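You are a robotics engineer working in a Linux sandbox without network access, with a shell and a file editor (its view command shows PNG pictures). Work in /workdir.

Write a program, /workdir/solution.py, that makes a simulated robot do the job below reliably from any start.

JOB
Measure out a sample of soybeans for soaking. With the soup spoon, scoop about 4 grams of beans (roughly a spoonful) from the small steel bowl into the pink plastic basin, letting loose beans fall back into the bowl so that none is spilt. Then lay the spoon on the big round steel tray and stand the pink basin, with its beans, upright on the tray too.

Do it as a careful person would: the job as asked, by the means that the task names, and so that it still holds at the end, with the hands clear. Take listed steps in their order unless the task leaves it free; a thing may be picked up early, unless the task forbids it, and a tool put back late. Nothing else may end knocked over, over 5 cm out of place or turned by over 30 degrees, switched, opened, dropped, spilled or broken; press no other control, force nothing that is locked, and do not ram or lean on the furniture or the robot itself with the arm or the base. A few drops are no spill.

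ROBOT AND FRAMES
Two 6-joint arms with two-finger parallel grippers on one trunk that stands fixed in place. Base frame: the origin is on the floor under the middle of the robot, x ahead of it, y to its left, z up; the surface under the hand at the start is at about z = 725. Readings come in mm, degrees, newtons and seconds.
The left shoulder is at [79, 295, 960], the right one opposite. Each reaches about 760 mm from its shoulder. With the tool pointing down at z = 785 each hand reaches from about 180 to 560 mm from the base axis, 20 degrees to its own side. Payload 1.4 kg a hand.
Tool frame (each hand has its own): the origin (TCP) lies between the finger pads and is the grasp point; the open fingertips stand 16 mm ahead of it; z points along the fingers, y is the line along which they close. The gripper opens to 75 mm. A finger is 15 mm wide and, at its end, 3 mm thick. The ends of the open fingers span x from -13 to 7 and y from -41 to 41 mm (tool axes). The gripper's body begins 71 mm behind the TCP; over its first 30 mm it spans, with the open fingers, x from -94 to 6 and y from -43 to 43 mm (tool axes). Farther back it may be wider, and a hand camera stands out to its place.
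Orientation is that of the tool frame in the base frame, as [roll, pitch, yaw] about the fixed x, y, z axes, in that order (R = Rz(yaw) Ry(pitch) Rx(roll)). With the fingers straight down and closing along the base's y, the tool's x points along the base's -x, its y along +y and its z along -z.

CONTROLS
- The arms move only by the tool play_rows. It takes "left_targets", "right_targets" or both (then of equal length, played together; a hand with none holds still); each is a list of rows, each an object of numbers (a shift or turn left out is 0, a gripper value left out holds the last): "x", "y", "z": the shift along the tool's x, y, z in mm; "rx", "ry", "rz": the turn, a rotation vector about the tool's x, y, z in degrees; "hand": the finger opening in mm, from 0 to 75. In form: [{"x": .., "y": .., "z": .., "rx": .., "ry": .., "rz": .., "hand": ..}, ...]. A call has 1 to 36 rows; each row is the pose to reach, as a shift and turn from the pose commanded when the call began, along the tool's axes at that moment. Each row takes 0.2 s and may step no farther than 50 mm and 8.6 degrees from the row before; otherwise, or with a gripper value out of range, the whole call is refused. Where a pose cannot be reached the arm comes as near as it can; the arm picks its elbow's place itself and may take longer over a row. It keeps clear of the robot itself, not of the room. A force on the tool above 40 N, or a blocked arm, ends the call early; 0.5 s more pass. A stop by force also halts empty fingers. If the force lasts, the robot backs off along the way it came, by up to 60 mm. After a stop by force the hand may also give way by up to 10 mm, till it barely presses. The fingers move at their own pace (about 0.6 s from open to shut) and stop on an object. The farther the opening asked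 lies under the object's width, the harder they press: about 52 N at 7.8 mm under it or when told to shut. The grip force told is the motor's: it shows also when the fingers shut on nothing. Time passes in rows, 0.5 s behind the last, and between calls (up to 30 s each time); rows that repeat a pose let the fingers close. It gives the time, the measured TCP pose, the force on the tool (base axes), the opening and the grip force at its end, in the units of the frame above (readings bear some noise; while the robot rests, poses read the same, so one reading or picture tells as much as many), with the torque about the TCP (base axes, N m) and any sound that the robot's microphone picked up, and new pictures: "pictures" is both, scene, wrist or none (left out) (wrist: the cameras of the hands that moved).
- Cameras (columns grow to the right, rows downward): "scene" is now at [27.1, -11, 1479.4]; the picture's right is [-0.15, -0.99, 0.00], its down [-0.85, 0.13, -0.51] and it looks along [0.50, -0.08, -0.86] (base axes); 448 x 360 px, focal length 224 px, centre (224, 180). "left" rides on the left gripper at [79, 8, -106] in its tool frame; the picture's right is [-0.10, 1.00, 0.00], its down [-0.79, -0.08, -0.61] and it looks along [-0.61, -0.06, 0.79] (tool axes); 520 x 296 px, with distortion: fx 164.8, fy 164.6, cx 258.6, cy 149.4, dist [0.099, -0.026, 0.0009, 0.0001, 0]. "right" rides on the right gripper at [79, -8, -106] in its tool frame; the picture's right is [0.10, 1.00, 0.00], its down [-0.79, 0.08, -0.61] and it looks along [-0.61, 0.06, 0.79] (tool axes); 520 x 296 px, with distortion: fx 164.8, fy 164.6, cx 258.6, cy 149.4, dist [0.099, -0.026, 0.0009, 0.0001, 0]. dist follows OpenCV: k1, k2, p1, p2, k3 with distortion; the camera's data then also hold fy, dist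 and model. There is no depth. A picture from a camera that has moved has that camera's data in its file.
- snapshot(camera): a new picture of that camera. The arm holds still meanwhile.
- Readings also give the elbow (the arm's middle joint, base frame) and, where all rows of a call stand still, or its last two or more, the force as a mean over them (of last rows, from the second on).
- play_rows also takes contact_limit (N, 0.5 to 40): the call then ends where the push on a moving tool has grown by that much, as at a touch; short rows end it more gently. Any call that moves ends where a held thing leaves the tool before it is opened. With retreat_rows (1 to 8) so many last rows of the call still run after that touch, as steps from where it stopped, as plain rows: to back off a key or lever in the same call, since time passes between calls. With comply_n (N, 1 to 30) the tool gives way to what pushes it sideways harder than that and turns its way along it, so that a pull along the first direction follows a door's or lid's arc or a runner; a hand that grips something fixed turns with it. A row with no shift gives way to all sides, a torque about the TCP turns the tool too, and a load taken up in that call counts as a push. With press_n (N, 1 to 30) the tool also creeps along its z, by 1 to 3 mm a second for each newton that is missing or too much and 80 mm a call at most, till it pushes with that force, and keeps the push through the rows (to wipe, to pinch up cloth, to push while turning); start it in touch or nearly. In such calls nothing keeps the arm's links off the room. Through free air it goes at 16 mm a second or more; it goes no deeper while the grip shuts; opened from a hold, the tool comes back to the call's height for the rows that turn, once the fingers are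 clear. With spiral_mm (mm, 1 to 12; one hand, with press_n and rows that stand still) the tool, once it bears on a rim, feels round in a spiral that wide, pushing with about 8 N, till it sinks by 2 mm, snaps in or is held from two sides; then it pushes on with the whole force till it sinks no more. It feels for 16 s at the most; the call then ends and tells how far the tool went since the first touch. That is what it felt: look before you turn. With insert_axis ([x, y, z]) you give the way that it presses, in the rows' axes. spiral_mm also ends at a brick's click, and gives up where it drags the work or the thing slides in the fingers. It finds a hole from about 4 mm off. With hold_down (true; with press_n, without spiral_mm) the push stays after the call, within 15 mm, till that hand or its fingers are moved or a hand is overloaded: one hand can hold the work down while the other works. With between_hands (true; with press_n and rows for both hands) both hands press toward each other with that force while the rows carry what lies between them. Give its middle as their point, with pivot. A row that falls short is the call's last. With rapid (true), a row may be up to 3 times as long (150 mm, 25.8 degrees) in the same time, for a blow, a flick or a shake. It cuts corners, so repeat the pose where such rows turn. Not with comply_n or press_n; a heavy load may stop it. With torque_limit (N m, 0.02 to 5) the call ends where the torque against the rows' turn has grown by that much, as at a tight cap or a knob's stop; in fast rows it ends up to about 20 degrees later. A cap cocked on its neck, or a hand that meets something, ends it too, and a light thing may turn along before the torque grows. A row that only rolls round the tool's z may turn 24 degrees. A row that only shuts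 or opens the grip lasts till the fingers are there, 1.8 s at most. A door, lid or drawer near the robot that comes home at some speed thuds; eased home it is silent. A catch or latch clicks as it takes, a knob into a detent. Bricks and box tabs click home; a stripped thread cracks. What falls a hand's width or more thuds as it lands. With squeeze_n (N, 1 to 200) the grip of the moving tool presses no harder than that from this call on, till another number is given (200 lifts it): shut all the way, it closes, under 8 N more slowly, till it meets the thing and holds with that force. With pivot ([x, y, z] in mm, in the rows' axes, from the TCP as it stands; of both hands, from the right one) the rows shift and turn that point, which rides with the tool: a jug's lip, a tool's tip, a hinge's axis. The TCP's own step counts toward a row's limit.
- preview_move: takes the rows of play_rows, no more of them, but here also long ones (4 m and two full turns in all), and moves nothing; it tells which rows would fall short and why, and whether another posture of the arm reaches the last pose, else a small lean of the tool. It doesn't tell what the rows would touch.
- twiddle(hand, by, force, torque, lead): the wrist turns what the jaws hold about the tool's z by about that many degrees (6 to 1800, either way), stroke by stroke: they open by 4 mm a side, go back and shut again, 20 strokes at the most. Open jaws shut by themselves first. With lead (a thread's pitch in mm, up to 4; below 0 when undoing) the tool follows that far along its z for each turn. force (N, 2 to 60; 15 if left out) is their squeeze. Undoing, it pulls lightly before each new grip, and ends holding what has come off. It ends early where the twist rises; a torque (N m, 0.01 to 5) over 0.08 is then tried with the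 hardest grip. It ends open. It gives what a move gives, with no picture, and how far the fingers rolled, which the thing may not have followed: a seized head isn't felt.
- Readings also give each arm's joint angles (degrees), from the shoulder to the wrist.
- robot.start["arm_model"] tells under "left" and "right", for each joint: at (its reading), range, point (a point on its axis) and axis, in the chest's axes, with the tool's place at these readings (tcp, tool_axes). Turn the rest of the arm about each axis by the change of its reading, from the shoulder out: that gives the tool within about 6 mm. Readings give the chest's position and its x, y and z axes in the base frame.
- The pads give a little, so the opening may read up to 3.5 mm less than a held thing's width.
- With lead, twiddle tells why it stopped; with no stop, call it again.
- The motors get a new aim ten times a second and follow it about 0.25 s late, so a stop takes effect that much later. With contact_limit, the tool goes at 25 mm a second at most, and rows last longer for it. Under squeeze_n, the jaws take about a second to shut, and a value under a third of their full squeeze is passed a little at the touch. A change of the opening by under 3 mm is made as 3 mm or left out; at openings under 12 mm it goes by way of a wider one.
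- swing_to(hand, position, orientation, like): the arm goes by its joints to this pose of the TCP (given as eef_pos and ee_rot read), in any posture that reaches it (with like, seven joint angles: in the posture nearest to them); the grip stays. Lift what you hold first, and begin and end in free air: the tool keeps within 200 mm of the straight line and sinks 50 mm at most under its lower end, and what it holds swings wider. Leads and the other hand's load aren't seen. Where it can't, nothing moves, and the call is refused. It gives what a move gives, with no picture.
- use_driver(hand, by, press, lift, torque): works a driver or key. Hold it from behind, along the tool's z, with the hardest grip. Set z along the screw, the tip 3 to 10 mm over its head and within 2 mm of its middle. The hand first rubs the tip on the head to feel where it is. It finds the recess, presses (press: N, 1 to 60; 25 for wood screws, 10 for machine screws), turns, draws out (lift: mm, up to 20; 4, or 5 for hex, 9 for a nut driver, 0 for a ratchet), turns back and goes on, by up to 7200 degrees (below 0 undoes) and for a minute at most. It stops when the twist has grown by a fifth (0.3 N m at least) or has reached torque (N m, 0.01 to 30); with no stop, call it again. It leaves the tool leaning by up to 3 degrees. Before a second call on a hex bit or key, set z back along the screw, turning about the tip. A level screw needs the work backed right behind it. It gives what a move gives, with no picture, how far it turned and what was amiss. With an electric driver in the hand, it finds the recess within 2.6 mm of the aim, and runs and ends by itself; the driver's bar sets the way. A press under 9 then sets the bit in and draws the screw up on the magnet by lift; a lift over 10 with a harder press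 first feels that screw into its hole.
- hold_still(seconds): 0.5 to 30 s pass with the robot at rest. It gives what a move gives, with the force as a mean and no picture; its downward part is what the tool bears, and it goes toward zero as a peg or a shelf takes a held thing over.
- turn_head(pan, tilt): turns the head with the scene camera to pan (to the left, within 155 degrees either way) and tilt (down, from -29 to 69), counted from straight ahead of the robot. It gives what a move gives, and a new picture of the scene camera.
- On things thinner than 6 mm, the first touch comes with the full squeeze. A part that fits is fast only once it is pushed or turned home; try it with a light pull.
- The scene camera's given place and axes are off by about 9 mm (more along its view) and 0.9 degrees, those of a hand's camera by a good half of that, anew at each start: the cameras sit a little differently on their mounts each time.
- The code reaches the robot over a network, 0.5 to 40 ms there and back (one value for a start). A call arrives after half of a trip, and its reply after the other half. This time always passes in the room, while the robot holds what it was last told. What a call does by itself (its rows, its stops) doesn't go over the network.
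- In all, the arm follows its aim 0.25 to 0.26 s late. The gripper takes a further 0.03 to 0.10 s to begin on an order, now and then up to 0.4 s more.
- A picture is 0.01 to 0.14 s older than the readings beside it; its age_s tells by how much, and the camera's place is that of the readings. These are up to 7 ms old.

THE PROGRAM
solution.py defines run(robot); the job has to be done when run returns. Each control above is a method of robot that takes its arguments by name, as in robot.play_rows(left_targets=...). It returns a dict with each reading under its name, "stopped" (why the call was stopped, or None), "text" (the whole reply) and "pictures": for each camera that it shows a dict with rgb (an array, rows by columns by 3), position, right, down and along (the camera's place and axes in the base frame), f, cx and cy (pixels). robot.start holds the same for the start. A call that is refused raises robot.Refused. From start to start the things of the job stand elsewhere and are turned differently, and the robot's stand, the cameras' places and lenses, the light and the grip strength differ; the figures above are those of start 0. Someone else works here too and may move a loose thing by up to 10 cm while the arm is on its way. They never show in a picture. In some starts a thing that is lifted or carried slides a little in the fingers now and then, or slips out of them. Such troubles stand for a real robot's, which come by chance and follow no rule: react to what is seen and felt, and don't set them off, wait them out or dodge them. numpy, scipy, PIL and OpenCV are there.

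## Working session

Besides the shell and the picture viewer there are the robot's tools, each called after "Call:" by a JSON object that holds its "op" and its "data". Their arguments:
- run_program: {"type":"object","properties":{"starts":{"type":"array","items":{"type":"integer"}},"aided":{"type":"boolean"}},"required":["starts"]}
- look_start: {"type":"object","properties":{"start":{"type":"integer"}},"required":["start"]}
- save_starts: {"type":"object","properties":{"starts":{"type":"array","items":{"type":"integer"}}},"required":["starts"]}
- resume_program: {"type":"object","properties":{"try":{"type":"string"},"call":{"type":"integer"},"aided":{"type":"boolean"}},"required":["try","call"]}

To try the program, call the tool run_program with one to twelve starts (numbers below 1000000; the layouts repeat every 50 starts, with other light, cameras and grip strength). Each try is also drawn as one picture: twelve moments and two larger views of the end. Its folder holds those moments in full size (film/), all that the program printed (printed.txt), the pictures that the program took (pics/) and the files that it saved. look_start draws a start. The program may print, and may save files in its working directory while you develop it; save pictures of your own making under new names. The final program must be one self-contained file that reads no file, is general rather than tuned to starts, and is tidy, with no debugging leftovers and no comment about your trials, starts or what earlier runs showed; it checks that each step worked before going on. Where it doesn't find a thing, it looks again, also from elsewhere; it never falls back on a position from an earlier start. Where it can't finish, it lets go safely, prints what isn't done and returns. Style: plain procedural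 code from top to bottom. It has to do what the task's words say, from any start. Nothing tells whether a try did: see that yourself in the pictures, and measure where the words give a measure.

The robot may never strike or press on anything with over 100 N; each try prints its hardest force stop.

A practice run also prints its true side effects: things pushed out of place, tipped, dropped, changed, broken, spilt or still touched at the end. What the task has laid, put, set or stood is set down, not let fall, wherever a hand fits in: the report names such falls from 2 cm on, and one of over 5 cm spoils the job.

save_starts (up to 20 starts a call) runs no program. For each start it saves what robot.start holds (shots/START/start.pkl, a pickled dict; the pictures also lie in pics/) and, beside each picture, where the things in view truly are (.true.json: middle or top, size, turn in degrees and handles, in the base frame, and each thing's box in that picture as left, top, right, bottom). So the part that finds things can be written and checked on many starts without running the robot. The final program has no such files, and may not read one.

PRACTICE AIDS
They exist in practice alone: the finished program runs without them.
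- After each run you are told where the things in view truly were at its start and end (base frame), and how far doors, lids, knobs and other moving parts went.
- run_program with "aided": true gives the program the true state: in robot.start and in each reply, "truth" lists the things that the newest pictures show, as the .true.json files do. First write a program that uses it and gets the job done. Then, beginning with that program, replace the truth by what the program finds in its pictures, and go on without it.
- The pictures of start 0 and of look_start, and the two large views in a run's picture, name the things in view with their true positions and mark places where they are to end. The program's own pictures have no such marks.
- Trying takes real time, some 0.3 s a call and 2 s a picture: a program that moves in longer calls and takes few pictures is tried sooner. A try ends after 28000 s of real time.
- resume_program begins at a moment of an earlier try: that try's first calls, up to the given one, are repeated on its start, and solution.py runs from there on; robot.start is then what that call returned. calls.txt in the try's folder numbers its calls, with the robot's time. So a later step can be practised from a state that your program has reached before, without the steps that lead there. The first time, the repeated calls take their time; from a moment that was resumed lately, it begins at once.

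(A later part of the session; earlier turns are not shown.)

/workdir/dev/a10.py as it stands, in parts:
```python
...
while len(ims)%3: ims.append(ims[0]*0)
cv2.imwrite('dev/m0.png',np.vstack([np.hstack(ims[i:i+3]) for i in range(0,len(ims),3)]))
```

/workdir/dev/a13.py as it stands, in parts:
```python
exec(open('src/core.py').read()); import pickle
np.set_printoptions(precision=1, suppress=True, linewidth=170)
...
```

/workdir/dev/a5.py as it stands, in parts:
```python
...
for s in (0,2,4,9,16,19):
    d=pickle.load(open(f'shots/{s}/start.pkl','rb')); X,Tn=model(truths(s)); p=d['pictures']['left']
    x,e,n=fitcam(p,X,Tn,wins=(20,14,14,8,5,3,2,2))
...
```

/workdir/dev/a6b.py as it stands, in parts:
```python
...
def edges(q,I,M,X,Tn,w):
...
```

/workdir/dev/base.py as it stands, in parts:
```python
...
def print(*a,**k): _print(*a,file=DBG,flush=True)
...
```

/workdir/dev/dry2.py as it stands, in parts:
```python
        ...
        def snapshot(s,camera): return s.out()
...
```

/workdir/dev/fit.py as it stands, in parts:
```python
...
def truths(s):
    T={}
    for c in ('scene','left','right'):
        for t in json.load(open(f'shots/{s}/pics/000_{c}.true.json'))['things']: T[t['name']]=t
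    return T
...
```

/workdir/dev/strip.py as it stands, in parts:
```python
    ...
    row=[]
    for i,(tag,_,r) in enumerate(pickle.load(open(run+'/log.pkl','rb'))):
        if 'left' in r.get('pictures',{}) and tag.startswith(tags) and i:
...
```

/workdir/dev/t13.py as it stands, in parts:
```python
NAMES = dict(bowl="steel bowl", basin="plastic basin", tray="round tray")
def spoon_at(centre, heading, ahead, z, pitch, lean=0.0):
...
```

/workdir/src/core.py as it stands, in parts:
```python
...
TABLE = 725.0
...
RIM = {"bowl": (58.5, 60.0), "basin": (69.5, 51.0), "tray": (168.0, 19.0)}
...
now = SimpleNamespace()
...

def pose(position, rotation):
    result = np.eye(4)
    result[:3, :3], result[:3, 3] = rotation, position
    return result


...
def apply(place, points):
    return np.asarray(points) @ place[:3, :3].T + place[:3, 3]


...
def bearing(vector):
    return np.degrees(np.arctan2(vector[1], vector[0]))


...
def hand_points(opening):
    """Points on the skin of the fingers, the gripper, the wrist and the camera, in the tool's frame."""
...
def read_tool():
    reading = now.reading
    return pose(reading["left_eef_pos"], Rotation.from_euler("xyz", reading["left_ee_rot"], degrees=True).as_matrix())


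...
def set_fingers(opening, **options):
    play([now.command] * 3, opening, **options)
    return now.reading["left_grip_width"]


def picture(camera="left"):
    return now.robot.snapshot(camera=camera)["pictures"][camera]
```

```bash
cd /workdir; cat > src/vision.py <<'E'
# ---------------------------------------------------------------- seeing

def circle(radius, z, count=90, stretch=1.0):
    """Points of a level circle or ellipse, each with a second point just along the curve."""
    angles = np.arange(count)[:, None] * 2 * np.pi / count + [0, 0.01]
    return np.stack([stretch * radius * np.cos(angles), radius * np.sin(angles), np.full(angles.shape, z)], -1)


def spoon_outline(tail=-66.0):
    handle = [[(x, y, 12), (x + 0.3, y, 12)] for x in np.arange(13, tail, -4.0) for y in (-5.5, 5.5)]
    dish = circle(20, 13, 44, 1.3) + [41.5, 0, 0]
    return np.concatenate([dish[dish[:, 0, 0] > 16.5], handle])


def project(view, points):
    """Pixel columns and rows of points; far outside the picture where the camera cannot see them."""
    local = (np.asarray(points) - view.position) @ view.axes
    flat = local[..., :2] / np.maximum(local[..., 2:], 1e-6)
    square = np.sum(flat ** 2, -1, keepdims=True)
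    pixels = flat * (1 + view.bend[0] * square + view.bend[1] * square ** 2) * view.focal + view.middle
    return np.where(square < 3.5, pixels, -1000).astype(np.float32)


def sample(image, pixels):
    rows = pixels.reshape(-1, pixels.shape[-2], 2)
    return cv2.remap(image, rows, None, cv2.INTER_LINEAR).reshape(pixels.shape[:-1] + image.shape[2:])


def shape_mask(view, points, grow=0):
    """The pixels covered by the convex hull of points."""
    mask = np.zeros(view.lab.shape[:2], np.uint8)
    pixels = project(view, np.reshape(points, (-1, 3)))
    pixels = pixels[pixels[:, 0] > -1000]
    if len(pixels) > 2:
        cv2.fillConvexPoly(mask, cv2.convexHull(np.round(pixels).astype(np.int32)), 1)
    return cv2.dilate(mask, np.ones((2 * grow + 1, 2 * grow + 1))) > 0


def edge_field(lab, blur):
    """Edge directions as doubled-angle vectors, of length near 1 at any clear edge."""
    smooth = cv2.GaussianBlur(lab * np.float32([1, 1.5, 1.5]), (0, 0), blur)
    down, right = np.gradient(smooth, axis=(0, 1))
    power = np.sum(right ** 2 + down ** 2, -1)
    field = np.stack([np.sum(right ** 2 - down ** 2, -1), np.sum(2 * right * down, -1)], -1)
    return field / (power + 10 * np.percentile(power[power > 0], 30) + 0.5)[..., None]


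def make_view(shot, tool=None, opening=0.0):
    """A picture with its camera; for the hand's camera the fingers are marked as not free."""
    view = SimpleNamespace(
        position=np.array(shot["position"]), axes=np.array([shot["right"], shot["down"], shot["along"]]).T,
        focal=np.array([shot["f"], shot.get("fy", shot["f"])]), middle=np.array([shot["cx"], shot["cy"]]),
        bend=shot.get("dist", [0, 0]), rgb=shot["rgb"].astype(np.float32) / 255, tool=tool)
    view.lab = cv2.cvtColor(view.rgb, cv2.COLOR_RGB2Lab)
    view.edges = edge_field(view.lab, 0.8)
    view.free = np.zeros(view.lab.shape[:2], bool)
    view.free[2:-2, 2:-2] = True
    if tool is not None:
        points = hand_points(opening + 0.1)
        points = points[(points[:, 0] < 10) & (points[:, 2] > -90)]
        for part in (points[:, 1] > 0, points[:, 1] < 0, points[:, 2] < -50):
            view.free &= ~shape_mask(view, apply(tool, points[part]), 6)
    return view


def look(camera="left"):
    shot = now.robot.snapshot(camera=camera)["pictures"][camera]
    return make_view(shot, read_tool() if camera == "left" else None, now.reading["left_grip_width"])


def top_view(view, free, box, z, size):
    """The picture as seen from above on the level z: the cells' places, colours and visibility."""
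    x, y = np.meshgrid(np.arange(box[0], box[1], size), np.arange(box[2], box[3], size))
    cells = np.stack([x, y, np.full(x.shape, z)], -1)
    pixels = project(view, cells)
    return cells, sample(view.lab, pixels), sample(free.astype(np.float32), pixels) > 0.99


def outline_map(field, outline, size):
    """How well the outline, set at each cell of a top view, runs along edges."""
    reach = int(np.abs(outline[:, 0, :2]).max() / size) + 2
    kernel = np.zeros((2 * reach + 1, 2 * reach + 1, 2), np.float32)
    angle = 2 * np.radians(bearing((outline[:, 1] - outline[:, 0]).T))
    column, row = np.round(outline[:, 0, :2] / size).astype(int).T + reach
    np.add.at(kernel, (row, column), -np.c_[np.cos(angle), np.sin(angle)] / len(outline))
    return sum(cv2.filter2D(field[..., k], -1, kernel[..., k], borderType=cv2.BORDER_CONSTANT) for k in (0, 1))


def outline_match(view, free, outlines):
    """For outlines in the room: how well their visible parts run along edges, and the share that is visible."""
    pixels = project(view, outlines)
    along = pixels[..., 1, :] - pixels[..., 0, :]
    angle = 2 * np.arctan2(along[..., 1], along[..., 0])
    field = sample(view.edges, pixels[..., 0, :])
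    seen = sample(free.astype(np.float32), pixels[..., 0, :])
    match = -seen * (field[..., 0] * np.cos(angle) + field[..., 1] * np.sin(angle))
    return match.sum(-1) / (seen.sum(-1) + 0.1 * seen.shape[-1]), seen.mean(-1)


def fit_outline(view, free, outline, place, guess, steps, slack, centre=None):
    """Tunes the numbers that place() turns into a pose till the outline matches the picture best.

    Straying from centre by a number's slack costs a little. Gives numbers, match and visible share.
    """
    numbers, steps = np.array(guess, float), np.array(steps, float)
    centre = numbers if centre is None else centre
    generator = np.random.default_rng(0)
    for scale in np.geomspace(1, 0.12, 9):
        trials = numbers + generator.normal(size=(160, len(steps))) * steps * scale
        trials[0] = numbers
        match, seen = outline_match(view, free, np.array([apply(place(*trial), outline) for trial in trials]))
        best = np.argmax(match - 0.01 * np.sum(((trials - centre) / slack) ** 2, 1))
        numbers = trials[best]
    return numbers, match[best], seen[best]


def find_round(view, name, near=None):
    """The middle of a round thing's foot, or None. It is sought on the whole table or around near."""
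    radius, height = RIM[name]
    size, reach = 2.5, radius + 60
    box = (100, 860, -520, 560) if near is None else (near[0] - reach, near[0] + reach, near[1] - reach, near[1] + reach)
    cells, lab, seen = top_view(view, view.free, box, TABLE + height, size)
    if seen.sum() < 200:
        return None
    table = np.median(view.lab[view.free & (view.lab[..., 0] > 40)], 0)
    light, red, yellow = np.moveaxis(lab, -1, 0)
    colour = {"basin": (red > table[1] + 14) & (yellow < red),
              "bowl": (yellow > 0.3 * light + 3) & (yellow > 1.5 * red) & (light < 0.85 * table[0]),
              "tray": (yellow < 0.6 * table[2]) & (light > 22)}[name]
    inside = np.hypot(*np.ogrid[-1:1:1j * int(1.3 * radius / size), -1:1:1j * int(1.3 * radius / size)]) < 1
    shares = [cv2.filter2D(np.float32(part), -1, inside / inside.sum()) for part in (colour & seen, seen)]
    field = cv2.GaussianBlur(edge_field(lab, 1.0) * seen[..., None], (0, 0), 1.0)
    score = outline_map(field, circle(radius, 0, 180), size) * np.minimum(shares[0] / (shares[1] + 0.1), 0.5)
    guess = cells.reshape(-1, 3)[np.argmax(score)] - [0, 0, height]
    outline = np.concatenate([circle(*ring) for ring in RINGS[name]])
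    centre, match, share = fit_outline(view, view.free, outline, lambda *at: pose(at, np.eye(3)), guess, (3, 3, 5),
                                       (100, 100, 8 if view.tool is not None else 1))
    now.debug = (score.max(), match, share)
    return centre if score.max() > 0.03 and match > 0.25 and share > 0.3 else None
E
cat > dev/vt.py <<'E'
import pickle,json,glob,sys,time
exec(open('src/core.py').read()); 
RINGS={"bowl":[(58.5,60.)],"basin":[(69.5,51.)],"tray":[(168.,19.)]}
exec(open('src/vision.py').read())
np.set_printoptions(precision=1, suppress=True, linewidth=170)
def dbg(*a): pass
NAMES=dict(bowl="steel bowl", basin="plastic basin", tray="round tray")
def shots(s):
    st=pickle.load(open(f'shots/{s}/start.pkl','rb')); T={}
    for c in ('scene','left','right'):
        for t in json.load(open(f'shots/{s}/pics/000_{c}.true.json'))['things']: T[t['name']]=t
    return st,T
def logged(run,tags=None):
    L=pickle.load(open(run+'/log.pkl','rb')); T={}
    for i,(tag,_,r) in enumerate(L):
        T.update({t['name']:t for t in r.get('truth',[])})
        if 'left_eef_pos' in r: now.reading=r
        if i and 'left' in r.get('pictures',{}) and (tags is None or tag in tags):
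            yield i,tag,make_view(r['pictures']['left'],read_tool(),now.reading['left_grip_width']),dict(T)
def draw(view,outs,label=''):
    im=(view.rgb[...,::-1]*255).astype(np.uint8).copy(); im[~view.free]=im[~view.free]//2+np.uint8([60,0,0]); im=cv2.resize(im,None,fx=2,fy=2,interpolation=cv2.INTER_CUBIC)
    for o in outs:
        for u,v in project(view,o[:,0] if o.ndim==3 else o): cv2.circle(im,(int(2*u+1),int(2*v+1)),1,(0,255,0),-1)
    cv2.putText(im,label,(3,15),0,.5,(0,255,255),1); return im
def sheet(ims,cols,out='dev/m0.png',sc=1):
    ims=list(ims); ims+=[ims[0]*0]*(-len(ims)%cols); cv2.imwrite(out,cv2.resize(np.vstack([np.hstack(ims[i:i+cols]) for i in range(0,len(ims),cols)]),None,fx=sc,fy=sc,interpolation=cv2.INTER_AREA))
E
cat > dev/v1.py <<'E'
exec(open('dev/vt.py').read())
t0=time.time()
for s in range(50):
    st,T=shots(s); v=make_view(st['pictures']['scene']); out=[]
    for k,n in NAMES.items():
        c=find_round(v,k); out.append(f"{k} {'--' if c is None else np.round(c[:2]-T[n]['centre'][:2])} {now.debug[0]:.2f} {now.debug[1]:.2f}".ljust(32))
    print(s,*out)
print(time.time()-t0)
E
python3 dev/v1.py
```

```text
0 bowl [ 1. -3.] 0.37 0.78         basin [ 3. -8.] 0.33 0.63        tray [ -5. -13.] 0.22 0.63      
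1 bowl [11.  7.] 0.39 0.80         basin [5. 9.] 0.34 0.67          tray [2. 0.] 0.26 0.64          
2 bowl [6. 8.] 0.31 0.69           basin [ 2. -2.] 0.32 0.67        tray [3. 3.] 0.18 0.54          
3 bowl [ 23. -11.] 0.31 0.69       basin -- 0.04 0.18               tray [ 17. -14.] 0.09 0.60      
4 bowl [  -7. -450.] 0.24 0.48     basin [ 21. -15.] 0.44 0.86      tray [ 19. -23.] 0.14 0.65      
5 bowl [-4.  7.] 0.37 0.75         basin [-10.   6.] 0.33 0.70      tray [ 293. -136.] 0.11 0.32    
6 bowl [ 1. 11.] 0.25 0.50         basin -- 0.03 0.16               tray -- 0.09 0.25               
7 bowl [ -5. -14.] 0.37 0.78       basin [-12. -30.] 0.17 0.36      tray [-23. -17.] 0.15 0.48      
8 bowl [-7. 14.] 0.39 0.77         basin [-20.  -5.] 0.06 0.35      tray [-5. 10.] 0.16 0.61        
9 bowl [-25.  -9.] 0.31 0.62       basin -- 0.11 0.25               tray [-24.   5.] 0.13 0.54      
10 bowl [ 3. 16.] 0.32 0.69         basin -- 0.05 0.19               tray [-5. 10.] 0.20 0.64        
11 bowl [13. -2.] 0.38 0.79         basin -- 0.01 0.17               tray [ 8. -6.] 0.24 0.64        
12 bowl [16.  4.] 0.34 0.76         basin [-31. -46.] 0.21 0.49      tray [-18.  -3.] 0.11 0.43      
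13 bowl [14.  8.] 0.35 0.74         basin [ 9. -4.] 0.22 0.43        tray [6. 7.] 0.21 0.57          
14 bowl [10.  9.] 0.37 0.75         basin [4. 8.] 0.42 0.83          tray [ 6. -4.] 0.34 0.68        
15 bowl [-8.  2.] 0.38 0.78         basin [-22.  -1.] 0.41 0.81      tray [-27.   4.] 0.17 0.47      
16 bowl [12. 12.] 0.31 0.66         basin -- 0.00 0.09               tray [ 9. 13.] 0.17 0.62        
17 bowl [7. 3.] 0.37 0.80           basin [-8. 99.] 0.07 0.31        tray [0. 3.] 0.20 0.62          
18 bowl [8. 5.] 0.37 0.78           basin -- -0.00 0.11              tray [ 157. -268.] 0.14 0.29    
19 bowl [29.  5.] 0.34 0.74         basin [29.  1.] 0.12 0.37        tray [-3.  3.] 0.13 0.46        
20 bowl [13.  4.] 0.43 0.85         basin [ 8. -4.] 0.28 0.55        tray [6. 5.] 0.28 0.63          
21 bowl [9. 9.] 0.40 0.81           basin [24. 13.] 0.06 0.26        tray [-19.   1.] 0.09 0.46      
22 bowl [13.  2.] 0.38 0.79         basin [8. 2.] 0.36 0.70          tray [224. -95.] 0.08 0.27      
23 bowl [ 6. 24.] 0.39 0.80         basin [-8. 17.] 0.32 0.63        tray [ 5. 19.] 0.16 0.62        
24 bowl [20. 10.] 0.34 0.75         basin [ 2. -1.] 0.09 0.35        tray -- 0.05 0.05               
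25 bowl [5. 2.] 0.41 0.81           basin [-0. -2.] 0.37 0.75        tray [ 1. -4.] 0.19 0.66        
26 bowl [ 3. -1.] 0.37 0.76         basin [ 2. -9.] 0.37 0.75        tray -- 0.07 0.18               
27 bowl [-4.  1.] 0.36 0.75         basin [-4. -7.] 0.37 0.75        tray [-11.  -1.] 0.20 0.56      
28 bowl [ -1. -10.] 0.41 0.82       basin [ -9. -14.] 0.33 0.64      tray [-3. -9.] 0.18 0.63        
29 bowl [ 8. 13.] 0.40 0.81         basin [-5.  7.] 0.30 0.54        tray [ 8. 19.] 0.20 0.52        
30 bowl [23. -1.] 0.30 0.65         basin [ 22. -10.] 0.11 0.31      tray [15. -5.] 0.09 0.48        
31 bowl [13. 33.] 0.37 0.74         basin [-37.  10.] 0.04 0.25      tray [ 9. 23.] 0.19 0.58        
32 bowl [27. 13.] 0.30 0.63         basin -- 0.02 0.14               tray [22. -7.] 0.09 0.55        
33 bowl [23.  7.] 0.29 0.61         basin [1. 0.] 0.23 0.40          tray [-51. -18.] 0.12 0.31      
34 bowl [ 8. -6.] 0.36 0.75         basin [-2. -9.] 0.27 0.58        tray [  5. -12.] 0.08 0.55      
35 bowl [27. 28.] 0.30 0.62         basin [18. 18.] 0.20 0.38        tray -- 0.07 0.23               
36 bowl [-5. 14.] 0.46 0.88         basin [-11.  13.] 0.45 0.87      tray -- 0.06 0.19               
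37 bowl [13. -3.] 0.33 0.68         basin [ 13. -21.] 0.24 0.43      tray [ 10. -10.] 0.13 0.56      
38 bowl [14. -1.] 0.34 0.74         basin [ 1. -8.] 0.20 0.41        tray [11. -3.] 0.14 0.54        
39 bowl [ 8. 20.] 0.35 0.75         basin [-3. 16.] 0.35 0.69        tray [ 7. 19.] 0.11 0.65        
40 bowl [ 4. -2.] 0.38 0.79         basin [-11.  -7.] 0.25 0.47      tray -- 0.06 0.23               
41 bowl [-3. 19.] 0.41 0.80         basin [-20.   6.] 0.23 0.47      tray [ 0. 21.] 0.15 0.53        
42 bowl [20.  4.] 0.34 0.73         basin [ 8. -6.] 0.07 0.31        tray -- 0.04 0.16               
43 bowl [-5. -3.] 0.37 0.78         basin -- 0.04 0.22               tray [ -1. -14.] 0.10 0.61      
44 bowl [-15.   7.] 0.38 0.75       basin [-25.  -1.] 0.24 0.47      tray [-35.  18.] 0.05 0.33      
45 bowl [-8.  3.] 0.42 0.83         basin [-21.  -5.] 0.05 0.30      tray [-12.   3.] 0.09 0.64      
46 bowl [11. 10.] 0.30 0.60         basin [ 26. -51.] 0.11 0.25      tray [13. 16.] 0.11 0.51        
47 bowl [-9. 17.] 0.26 0.50         basin [-21.  -0.] 0.27 0.51      tray [-13.  47.] 0.12 0.48      
48 bowl [-6.  0.] 0.34 0.73         basin [-45. -46.] 0.11 0.30      tray [-12.  -1.] 0.27 0.65      
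49 bowl [-7. 11.] 0.33 0.68         basin [-22.  -6.] 0.15 0.29      tray [-32.  18.] 0.11 0.42      
13.091546773910522
```

```bash
cd /workdir && ls && ls src dev runs && cat src/core.py
```

```text
dev
pics
runs
shots
solution.py
src
start0
dev:
a1.py
a10.py
a11.py
a12.py
a13.py
a14.py
a2.py
a3.py
a4.py
a5.py
a6.py
a6b.py
a7.py
a8.py
a9.py
base.py
cal.pkl
cam.py
dry.py
dry2.py
fit.py
kin.py
m0.png
m1.png
m2.png
m3.png
m4.png
mont.py
strip.py
t1.py
t10.py
t11.py
t12.py
t13.py
t2.py
t3.py
t4.py
t5.py
t6.py
t7.py
t8.py
t9.py
tab.py
tags.py
v.png
v1.py
vt.py

runs:
002_start1
005_start0
006_start0
007_start18
008_start18
009_start18
010_start0
010_start13
010_start4
011_start18
012_start18
013_start14
013_start27
013_start34
013_start4
013_start40
013_start44
014_start0
015_start14
015_start19
015_start24
015_start26
015_start36
015_start9
016_start14
016_start26
016_start36
016_start44
017_start14
017_start26
017_start27
017_start36
017_start40
017_start44
018_start40
019_start26

src:
core.py
devtail.py
vision.py
from types import SimpleNamespace

import cv2
import numpy as np
from scipy import ndimage
from scipy.optimize import least_squares
from scipy.spatial.transform import Rotation

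# Lengths are in mm and angles in degrees. A pose is a 4 x 4 matrix.
TABLE = 725.0

# Round things: radius and height of the rim's inner edge, outer radius.
RIM = {"bowl": (58.5, 60.0), "basin": (69.5, 51.0), "tray": (168.0, 19.0)}
OUTER = {"bowl": 66.0, "basin": 78.0, "tray": 172.0}

# The spoon's frame lies under its middle, x toward the dish and z up.
TIP = np.array([67.5, 0.0, 13.0])

# The left arm: shoulder, joint ranges less a margin, and the lag of each joint by friction.
SHOULDER = np.array([60.0, 300.0, 960.0])
LOWEST = np.array([-145, -85, 28, -86, 10, -116.0])
HIGHEST = np.array([170, 115, 172, 86, 170, 116.0])
LAG = np.array([0.2, 0.65, 0.5, 0.3, 0.25, 0.25])

now = SimpleNamespace()


class Failed(Exception):
    """The job cannot go on."""


class Interrupted(Exception):
    """A move ended early: the arm met something, or the fingers lost what they held."""


# ---------------------------------------------------------------- geometry

def rx(angle):
    c, s = np.cos(np.radians(angle)), np.sin(np.radians(angle))
    return np.array([[1, 0, 0], [0, c, -s], [0, s, c]])


def ry(angle):
    c, s = np.cos(np.radians(angle)), np.sin(np.radians(angle))
    return np.array([[c, 0, s], [0, 1, 0], [-s, 0, c]])


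def rz(angle):
    c, s = np.cos(np.radians(angle)), np.sin(np.radians(angle))
    return np.array([[c, -s, 0], [s, c, 0], [0, 0, 1]])


def pose(position, rotation):
    result = np.eye(4)
    result[:3, :3], result[:3, 3] = rotation, position
    return result


def shifted(place, shift):
    return pose(place[:3, 3] + shift, place[:3, :3])


def raised(place, height):
    return shifted(place, [0, 0, height])


def apply(place, points):
    return np.asarray(points) @ place[:3, :3].T + place[:3, 3]


def toward(heading):
    return rz(heading)[:, 0]


def bearing(vector):
    return np.degrees(np.arctan2(vector[1], vector[0]))


def wrap(angle):
    return (angle + 180) % 360 - 180


def flat_distance(a, b):
    return np.hypot(a[0] - b[0], a[1] - b[1])


def turn_between(a, b):
    return np.degrees(np.arccos(np.clip((np.sum(a[:3, :3] * b[:3, :3]) - 1) / 2, -1, 1)))


def downward(heading, tilt=0.0, lean=0.0):
    """Fingers down with the camera's side toward heading, tilted that way and leant sideways."""
    return rz(heading) @ rx(lean) @ ry(-tilt) @ np.diag([1.0, -1.0, -1.0])


def between(a, b, step, turn):
    """Poses along the straight way from a to b, without a."""
    vector = Rotation.from_matrix(a[:3, :3].T @ b[:3, :3]).as_rotvec()
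    count = int(np.ceil(max(np.linalg.norm(b[:3, 3] - a[:3, 3]) / step, turn_between(a, b) / turn, 1)))
    return [pose(a[:3, 3] + (b[:3, 3] - a[:3, 3]) * part,
                 a[:3, :3] @ Rotation.from_rotvec(vector * part).as_matrix())
            for part in np.arange(1, count + 1) / count]


# ---------------------------------------------------------------- the left arm

def tool_at(joints):
    swing, shoulder, elbow, wrist, side, roll = joints
    point = ([20, 0, 0] + 264 * ry(shoulder)[:, 2] + 252.2 * ry(shoulder + elbow - 13.77)[:, 2]
             + 74 * ry(shoulder + elbow + wrist)[:, 2])
    rotation = rz(-swing) @ ry(shoulder + elbow + wrist) @ rx(90 - side) @ rz(-roll)
    return pose(SHOULDER + rz(-swing) @ point + rotation @ [44, 0, 166.5], rotation)


def joints_for(tool):
    """The joint angles that put the tool there, or None."""
    centre = apply(tool, [-44, 0, -166.5]) - SHOULDER
    swing = -bearing(centre)
    axes, centre = rz(swing) @ tool[:3, :3], rz(swing) @ centre
    pitch = np.degrees(np.arctan2(axes[0, 2], axes[2, 2])) % 360
    out, _, up = centre - [20, 0, 0] - 74 * ry(pitch)[:, 2]
    cosine = (out ** 2 + up ** 2 - 264 ** 2 - 252.2 ** 2) / (2 * 264 * 252.2)
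    if abs(cosine) > 1:
        return None
    shoulder = bearing([up, out]) - bearing([264 + 252.2 * cosine, 252.2 * np.sqrt(1 - cosine ** 2)])
    elbow = np.degrees(np.arccos(cosine)) + 13.77
    joints = np.array([swing, shoulder, elbow, pitch - shoulder - elbow,
                       np.degrees(np.arccos(np.clip(-axes[1, 2], -1, 1))), bearing(ry(pitch)[:, 0] @ axes)])
    return joints if (joints > LOWEST).all() and (joints < HIGHEST).all() else None


def hand_points(opening):
    """Points on the skin of the fingers, the gripper, the wrist and the camera, in the tool's frame."""
    points = []
    for z, back, thick in ((16, -10, 3), (0, -26, 8), (-18, -48, 15), (-35, -72, 24), (-52, -96, 32), (-85, -96, 32)):
        for x in np.linspace(back, 6, 2 + int(-back / 25)):
            points += [(x, side * (opening / 2 + out), z) for side in (-1, 1) for out in (0, thick)]
    for angle in range(0, 360, 45):
        points += [[-44, 0, z] + radius * toward(angle) for z, radius in ((-120, 45), (-170, 45), (-215, 45))]
        points += [[90, 8, -120] + 22 * turn @ toward(angle) for turn in (np.eye(3), rx(90))]
    return np.array(points + [(20, 8, -120), (50, 8, -120)], float)


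def clearance(points, ignore=()):
    """How near the points come to the round things, the table and the robot's base plate."""
    points = np.reshape(points, (-1, 3))
    gaps = [np.maximum(points[:, 0] - 166, points[:, 2] - 850)]
    if "table" not in ignore:
        gaps.append(points[:, 2] - TABLE)
    for name, centre in now.places.items():
        if name not in ignore:
            out = np.hypot(*(points[:, :2] - centre[:2]).T) - OUTER[name]
            up = points[:, 2] - TABLE - RIM[name][1]
            gaps.append(np.where((out > 0) & (up > 0), np.hypot(out, up), np.maximum(out, up)))
    return np.min(gaps)


def room(tools, opening, ignore=()):
    """The hand's least clearance at these poses; very negative where one is out of reach."""
    if any(joints_for(tool) is None for tool in tools):
        return -1000.0
    points = hand_points(opening)
    return clearance([apply(tool, points) for tool in tools], ignore)


# ---------------------------------------------------------------- moving

def read_tool():
    reading = now.reading
    return pose(reading["left_eef_pos"], Rotation.from_euler("xyz", reading["left_ee_rot"], degrees=True).as_matrix())


def read_joints():
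    return np.delete(now.reading["left_joint angles"], 2)


def swing(hand, tool):
    now.reading = now.robot.swing_to(
        hand=hand, position=tool[:3, 3].tolist(),
        orientation=Rotation.from_matrix(tool[:3, :3]).as_euler("xyz", degrees=True).tolist())
    if hand == "left":
        now.command = now.aim = tool


def play(commands, opening=None, **options):
    """Sends poses as rows. After an early end the arm's command is taken to be where it stands."""
    for first in range(0, len(commands), 36):
        rows = []
        for command in commands[first:first + 36]:
            change = np.linalg.inv(now.command) @ command
            numbers = [*change[:3, 3], *Rotation.from_matrix(change[:3, :3]).as_rotvec(degrees=True)]
            rows.append(dict(zip(("x", "y", "z", "rx", "ry", "rz"), map(float, numbers))))
            if opening is not None:
                rows[-1]["hand"] = float(opening)
        now.reading = now.robot.play_rows(left_targets=rows, **options)
        now.command = command
        if now.reading["stopped"]:
            now.command = now.aim = read_tool()
            raise Interrupted(now.reading["stopped"])


def follow(way, opening=None, **options):
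    """Runs through a list of joint angles, leading each joint by its lag."""
    commands, last, lead = [], read_joints(), np.zeros(6)
    for joints in way:
        lead = np.where(np.abs(joints - last) > 0.05, np.sign(joints - last) * LAG, lead)
        commands += between(commands[-1] if commands else now.command, tool_at(joints + lead), 48, 8.4)
        last = joints
    now.aim = tool_at(way[-1])
    play(commands, opening, **options)
    dbg("   want", now.aim[:3, 3], "off", read_tool()[:3, 3] - now.aim[:3, 3])


def joint_way(start, goal, step=35.0, turn=6.5):
    """Joint angles evenly spaced from one posture to another."""
    tools = [tool_at(start + (goal - start) * part) for part in np.linspace(0, 1, 9)]
    count = 8 * max(max(np.linalg.norm(a[:3, 3] - b[:3, 3]) / step, turn_between(a, b) / turn)
                    for a, b in zip(tools, tools[1:]))
    return list(np.linspace(start, goal, int(count) + 2)[1:])


def glide(tools, step=20.0, turn=4.0, opening=None, **options):
    """Moves the tool in straight lines through the given poses."""
    way = [joints_for(tool) for a, b in zip([now.aim] + tools, tools) for tool in between(a, b, step, turn)]
    if way[-1] is None:
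        raise Interrupted("a pose is out of reach")
    follow([joints for joints in way if joints is not None], opening, **options)


def sweep(tool, step=35.0, turn=6.5, opening=None):
    """Moves the tool to a pose by the joints' shortest way."""
    start = joints_for(now.aim)
    follow(joint_way(read_joints() if start is None else start, joints_for(tool), step, turn), opening)


def set_fingers(opening, **options):
    play([now.command] * 3, opening, **options)
    return now.reading["left_grip_width"]


def picture(camera="left"):
    return now.robot.snapshot(camera=camera)["pictures"][camera]
```

```bash
cd /workdir && cat src/vision.py && cat src/devtail.py && cat dev/vt.py && cat dev/dry2.py
```

```text
# ---------------------------------------------------------------- seeing

def circle(radius, z, count=90, stretch=1.0):
    """Points of a level circle or ellipse, each with a second point just along the curve."""
    angles = np.arange(count)[:, None] * 2 * np.pi / count + [0, 0.01]
    return np.stack([stretch * radius * np.cos(angles), radius * np.sin(angles), np.full(angles.shape, z)], -1)


def spoon_outline(tail=-66.0):
    handle = [[(x, y, 12), (x + 0.3, y, 12)] for x in np.arange(13, tail, -4.0) for y in (-5.5, 5.5)]
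    dish = circle(20, 13, 44, 1.3) + [41.5, 0, 0]
    return np.concatenate([dish[dish[:, 0, 0] > 16.5], handle])


def project(view, points):
    """Pixel columns and rows of points; far outside the picture where the camera cannot see them."""
    local = (np.asarray(points) - view.position) @ view.axes
    flat = local[..., :2] / np.maximum(local[..., 2:], 1e-6)
    square = np.sum(flat ** 2, -1, keepdims=True)
    pixels = flat * (1 + view.bend[0] * square + view.bend[1] * square ** 2) * view.focal + view.middle
    return np.where(square < 3.5, pixels, -1000).astype(np.float32)


def sample(image, pixels):
    rows = pixels.reshape(-1, pixels.shape[-2], 2)
    return cv2.remap(image, rows, None, cv2.INTER_LINEAR).reshape(pixels.shape[:-1] + image.shape[2:])


def shape_mask(view, points, grow=0):
    """The pixels covered by the convex hull of points."""
    mask = np.zeros(view.lab.shape[:2], np.uint8)
    pixels = project(view, np.reshape(points, (-1, 3)))
    pixels = pixels[pixels[:, 0] > -1000]
    if len(pixels) > 2:
        cv2.fillConvexPoly(mask, cv2.convexHull(np.round(pixels).astype(np.int32)), 1)
    return cv2.dilate(mask, np.ones((2 * grow + 1, 2 * grow + 1))) > 0


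def edge_field(lab, blur):
    """Edge directions as doubled-angle vectors, of length near 1 at any clear edge."""
    smooth = cv2.GaussianBlur(lab * np.float32([1, 1.5, 1.5]), (0, 0), blur)
    down, right = np.gradient(smooth, axis=(0, 1))
    power = np.sum(right ** 2 + down ** 2, -1)
    field = np.stack([np.sum(right ** 2 - down ** 2, -1), np.sum(2 * right * down, -1)], -1)
    return field / (power + 10 * np.percentile(power[power > 0], 30) + 0.5)[..., None]


def make_view(shot, tool=None, opening=0.0):
    """A picture with its camera; for the hand's camera the fingers are marked as not free."""
    view = SimpleNamespace(
        position=np.array(shot["position"]), axes=np.array([shot["right"], shot["down"], shot["along"]]).T,
        focal=np.array([shot["f"], shot.get("fy", shot["f"])]), middle=np.array([shot["cx"], shot["cy"]]),
        bend=shot.get("dist", [0, 0]), rgb=shot["rgb"].astype(np.float32) / 255, tool=tool)
    view.lab = cv2.cvtColor(view.rgb, cv2.COLOR_RGB2Lab)
    view.edges = edge_field(view.lab, 0.8)
    view.free = np.zeros(view.lab.shape[:2], bool)
    view.free[2:-2, 2:-2] = True
    if tool is not None:
        points = hand_points(opening + 0.1)
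        points = points[(points[:, 0] < 10) & (points[:, 2] > -90)]
        for part in (points[:, 1] > 0, points[:, 1] < 0, points[:, 2] < -50):
            view.free &= ~shape_mask(view, apply(tool, points[part]), 6)
    return view


def look(camera="left"):
    shot = now.robot.snapshot(camera=camera)["pictures"][camera]
    return make_view(shot, read_tool() if camera == "left" else None, now.reading["left_grip_width"])


def top_view(view, free, box, z, size):
    """The picture as seen from above on the level z: the cells' places, colours and visibility."""
    x, y = np.meshgrid(np.arange(box[0], box[1], size), np.arange(box[2], box[3], size))
    cells = np.stack([x, y, np.full(x.shape, z)], -1)
    pixels = project(view, cells)
    return cells, sample(view.lab, pixels), sample(free.astype(np.float32), pixels) > 0.99


def outline_map(field, outline, size):
    """How well the outline, set at each cell of a top view, runs along edges."""
    reach = int(np.abs(outline[:, 0, :2]).max() / size) + 2
    kernel = np.zeros((2 * reach + 1, 2 * reach + 1, 2), np.float32)
    angle = 2 * np.radians(bearing((outline[:, 1] - outline[:, 0]).T))
    column, row = np.round(outline[:, 0, :2] / size).astype(int).T + reach
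    np.add.at(kernel, (row, column), -np.c_[np.cos(angle), np.sin(angle)] / len(outline))
    return sum(cv2.filter2D(field[..., k], -1, kernel[..., k], borderType=cv2.BORDER_CONSTANT) for k in (0, 1))


def outline_match(view, free, outlines):
    """For outlines in the room: how well their visible parts run along edges, and the share that is visible."""
    pixels = project(view, outlines)
    along = pixels[..., 1, :] - pixels[..., 0, :]
    angle = 2 * np.arctan2(along[..., 1], along[..., 0])
    field = sample(view.edges, pixels[..., 0, :])
    seen = sample(free.astype(np.float32), pixels[..., 0, :])
    match = -seen * (field[..., 0] * np.cos(angle) + field[..., 1] * np.sin(angle))
    return match.sum(-1) / (seen.sum(-1) + 0.1 * seen.shape[-1]), seen.mean(-1)


def fit_outline(view, free, outline, place, guess, steps, slack, centre=None):
    """Tunes the numbers that place() turns into a pose till the outline matches the picture best.

    Straying from centre by a number's slack costs a little. Gives numbers, match and visible share.
    """
    numbers, steps = np.array(guess, float), np.array(steps, float)
    centre = numbers if centre is None else centre
    generator = np.random.default_rng(0)
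    for scale in np.geomspace(1, 0.12, 9):
        trials = numbers + generator.normal(size=(160, len(steps))) * steps * scale
        trials[0] = numbers
        match, seen = outline_match(view, free, np.array([apply(place(*trial), outline) for trial in trials]))
        best = np.argmax(match - 0.01 * np.sum(((trials - centre) / slack) ** 2, 1))
        numbers = trials[best]
    return numbers, match[best], seen[best]


def find_round(view, name, near=None):
    """The middle of a round thing's foot, or None. It is sought on the whole table or around near."""
    radius, height = RIM[name]
    size, reach = 2.5, radius + 60
    box = (100, 860, -520, 560) if near is None else (near[0] - reach, near[0] + reach, near[1] - reach, near[1] + reach)
    cells, lab, seen = top_view(view, view.free, box, TABLE + height, size)
    if seen.sum() < 200:
        return None
    table = np.median(view.lab[view.free & (view.lab[..., 0] > 40)], 0)
    light, red, yellow = np.moveaxis(lab, -1, 0)
    colour = {"basin": (red > table[1] + 14) & (yellow < red),
              "bowl": (yellow > 0.3 * light + 3) & (yellow > 1.5 * red) & (light < 0.85 * table[0]),
              "tray": (yellow < 0.6 * table[2]) & (light > 22)}[name]
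    inside = np.hypot(*np.ogrid[-1:1:1j * int(1.3 * radius / size), -1:1:1j * int(1.3 * radius / size)]) < 1
    shares = [cv2.filter2D(np.float32(part), -1, inside / inside.sum()) for part in (colour & seen, seen)]
    field = cv2.GaussianBlur(edge_field(lab, 1.0) * seen[..., None], (0, 0), 1.0)
    score = outline_map(field, circle(radius, 0, 180), size) * np.minimum(shares[0] / (shares[1] + 0.1), 0.5)
    guess = cells.reshape(-1, 3)[np.argmax(score)] - [0, 0, height]
    outline = np.concatenate([circle(*ring) for ring in RINGS[name]])
    centre, match, share = fit_outline(view, view.free, outline, lambda *at: pose(at, np.eye(3)), guess, (3, 3, 5),
                                       (100, 100, 8 if view.tool is not None else 1))
    now.debug = (score.max(), match, share)
    return centre if score.max() > 0.03 and match > 0.25 and share > 0.3 else None


import pickle, builtins
np.set_printoptions(precision=1, suppress=True, linewidth=170)
_LOG = []; _DBG = open("dbg.txt", "w"); _TAG = [""]
def dbg(*a): builtins.print(*a, file=_DBG, flush=True)
def tag(t): _TAG[0] = t
class _Proxy:
    def __init__(s, r): s.r = r; s.start = r.start; s.Refused = r.Refused; _LOG.append(("start", None, r.start)); s.truth = {t["name"]: t for t in r.start.get("truth", [])}
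    def __getattr__(s, name):
        def call(**k):
            r = getattr(s.r, name)(**k); _LOG.append((_TAG[0], dict(getattr(now, "places", {})), r))
            s.truth.update({t["name"]: t for t in r.get("truth", [])})
            dbg(f"[{len(_LOG)-1}] {name} {_TAG[0]} t={r.get('time_s')} p={r.get('left_eef_pos')} F={r.get('left_wrist_force')} w={r.get('left_grip_width')}" + (f" STOP {r['stopped']}" if r.get("stopped") else ""))
            if r.get("stopped") or "short" in r.get("text", "") or "sound" in r.get("text", "") or "heard" in r.get("text", ""): dbg("   TEXT", [l for l in r["text"].split("\n") if not l.startswith(("left_", "right_", "chest", "head", "time_s", "left joints"))])
            return r
        return call
_run = run
def run(robot):
    try: _run(_Proxy(robot))
    except Exception:
        import traceback; dbg(traceback.format_exc()); raise
    finally: pickle.dump(_LOG, open("log.pkl", "wb"))
import pickle,json,glob,sys,time
exec(open('src/core.py').read()); 
RINGS={"bowl":[(58.5,60.)],"basin":[(69.5,51.)],"tray":[(168.,19.)]}
exec(open('src/vision.py').read())
np.set_printoptions(precision=1, suppress=True, linewidth=170)
def dbg(*a): pass
NAMES=dict(bowl="steel bowl", basin="plastic basin", tray="round tray")
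def shots(s):
    st=pickle.load(open(f'shots/{s}/start.pkl','rb')); T={}
    for c in ('scene','left','right'):
        for t in json.load(open(f'shots/{s}/pics/000_{c}.true.json'))['things']: T[t['name']]=t
    return st,T
def logged(run,tags=None):
    L=pickle.load(open(run+'/log.pkl','rb')); T={}
    for i,(tag,_,r) in enumerate(L):
        T.update({t['name']:t for t in r.get('truth',[])})
        if 'left_eef_pos' in r: now.reading=r
        if i and 'left' in r.get('pictures',{}) and (tags is None or tag in tags):
            yield i,tag,make_view(r['pictures']['left'],read_tool(),now.reading['left_grip_width']),dict(T)
def draw(view,outs,label=''):
    im=(view.rgb[...,::-1]*255).astype(np.uint8).copy(); im[~view.free]=im[~view.free]//2+np.uint8([60,0,0]); im=cv2.resize(im,None,fx=2,fy=2,interpolation=cv2.INTER_CUBIC)
    for o in outs:
        for u,v in project(view,o[:,0] if o.ndim==3 else o): cv2.circle(im,(int(2*u+1),int(2*v+1)),1,(0,255,0),-1)
    cv2.putText(im,label,(3,15),0,.5,(0,255,255),1); return im
def sheet(ims,cols,out='dev/m0.png',sc=1):
    ims=list(ims); ims+=[ims[0]*0]*(-len(ims)%cols); cv2.imwrite(out,cv2.resize(np.vstack([np.hstack(ims[i:i+cols]) for i in range(0,len(ims),cols)]),None,fx=sc,fy=sc,interpolation=cv2.INTER_AREA))
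# kinematic dry run with truth
import sys,pickle,json,os,numpy as np
from scipy.spatial.transform import Rotation as Rot
src=open('solution.py').read()
for n in sys.argv[1:]:
    os.chdir('/workdir'); st=pickle.load(open(f'shots/{n}/start.pkl','rb')); st['truth']=sum((json.load(open(f'shots/{n}/pics/000_{c}.true.json'))['things'] for c in('scene','left')),[])
    os.makedirs('/tmp/dry',exist_ok=True); os.chdir('/tmp/dry'); g={}; exec(compile(src,'solution','exec'),g)
    class Rb:
        start=st; T=np.eye(4); Refused=KeyError; t=0
        def out(s):
            r=dict(st); r['left_eef_pos']=s.T[:3,3]; r['left_ee_rot']=Rot.from_matrix(s.T[:3,:3]).as_euler('xyz',degrees=True); q=g['joints_for'](s.T)
            if q is not None: s.q=q
            r['left_joint angles']=np.insert(getattr(s,'q',np.zeros(6)),2,0); r['time_s']=round(s.t,1); return r
        def swing_to(s,hand,position,orientation,like=None):
            if hand=='left': s.T=g['pose'](position,Rot.from_euler('xyz',orientation,degrees=True).as_matrix())
            return s.out()
        def play_rows(s,left_targets=None,**k):
            r=left_targets[-1]; s.t+=.5+.2*len(left_targets); s.T=s.T@g['pose']([r['x'],r['y'],r['z']],Rot.from_rotvec([r['rx'],r['ry'],r['rz']],degrees=True).as_matrix()); return s.out()
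        def snapshot(s,camera): return s.out()
    try: g['run'](Rb())
    except Exception as e: print(n,'EXC',repr(e)); os.system('tail -8 dbg.txt')
    print(n,end=' ',flush=True); os.system('grep -E "^(lean|tip|rock|target)" dbg.txt | cut -c1-22 | tr "\n" " "; grep -o " tip[0-9]* \| pile " dbg.txt | tail -2 | tr -d "\n"; grep "^\[" dbg.txt | tail -1 | cut -c1-40')
```

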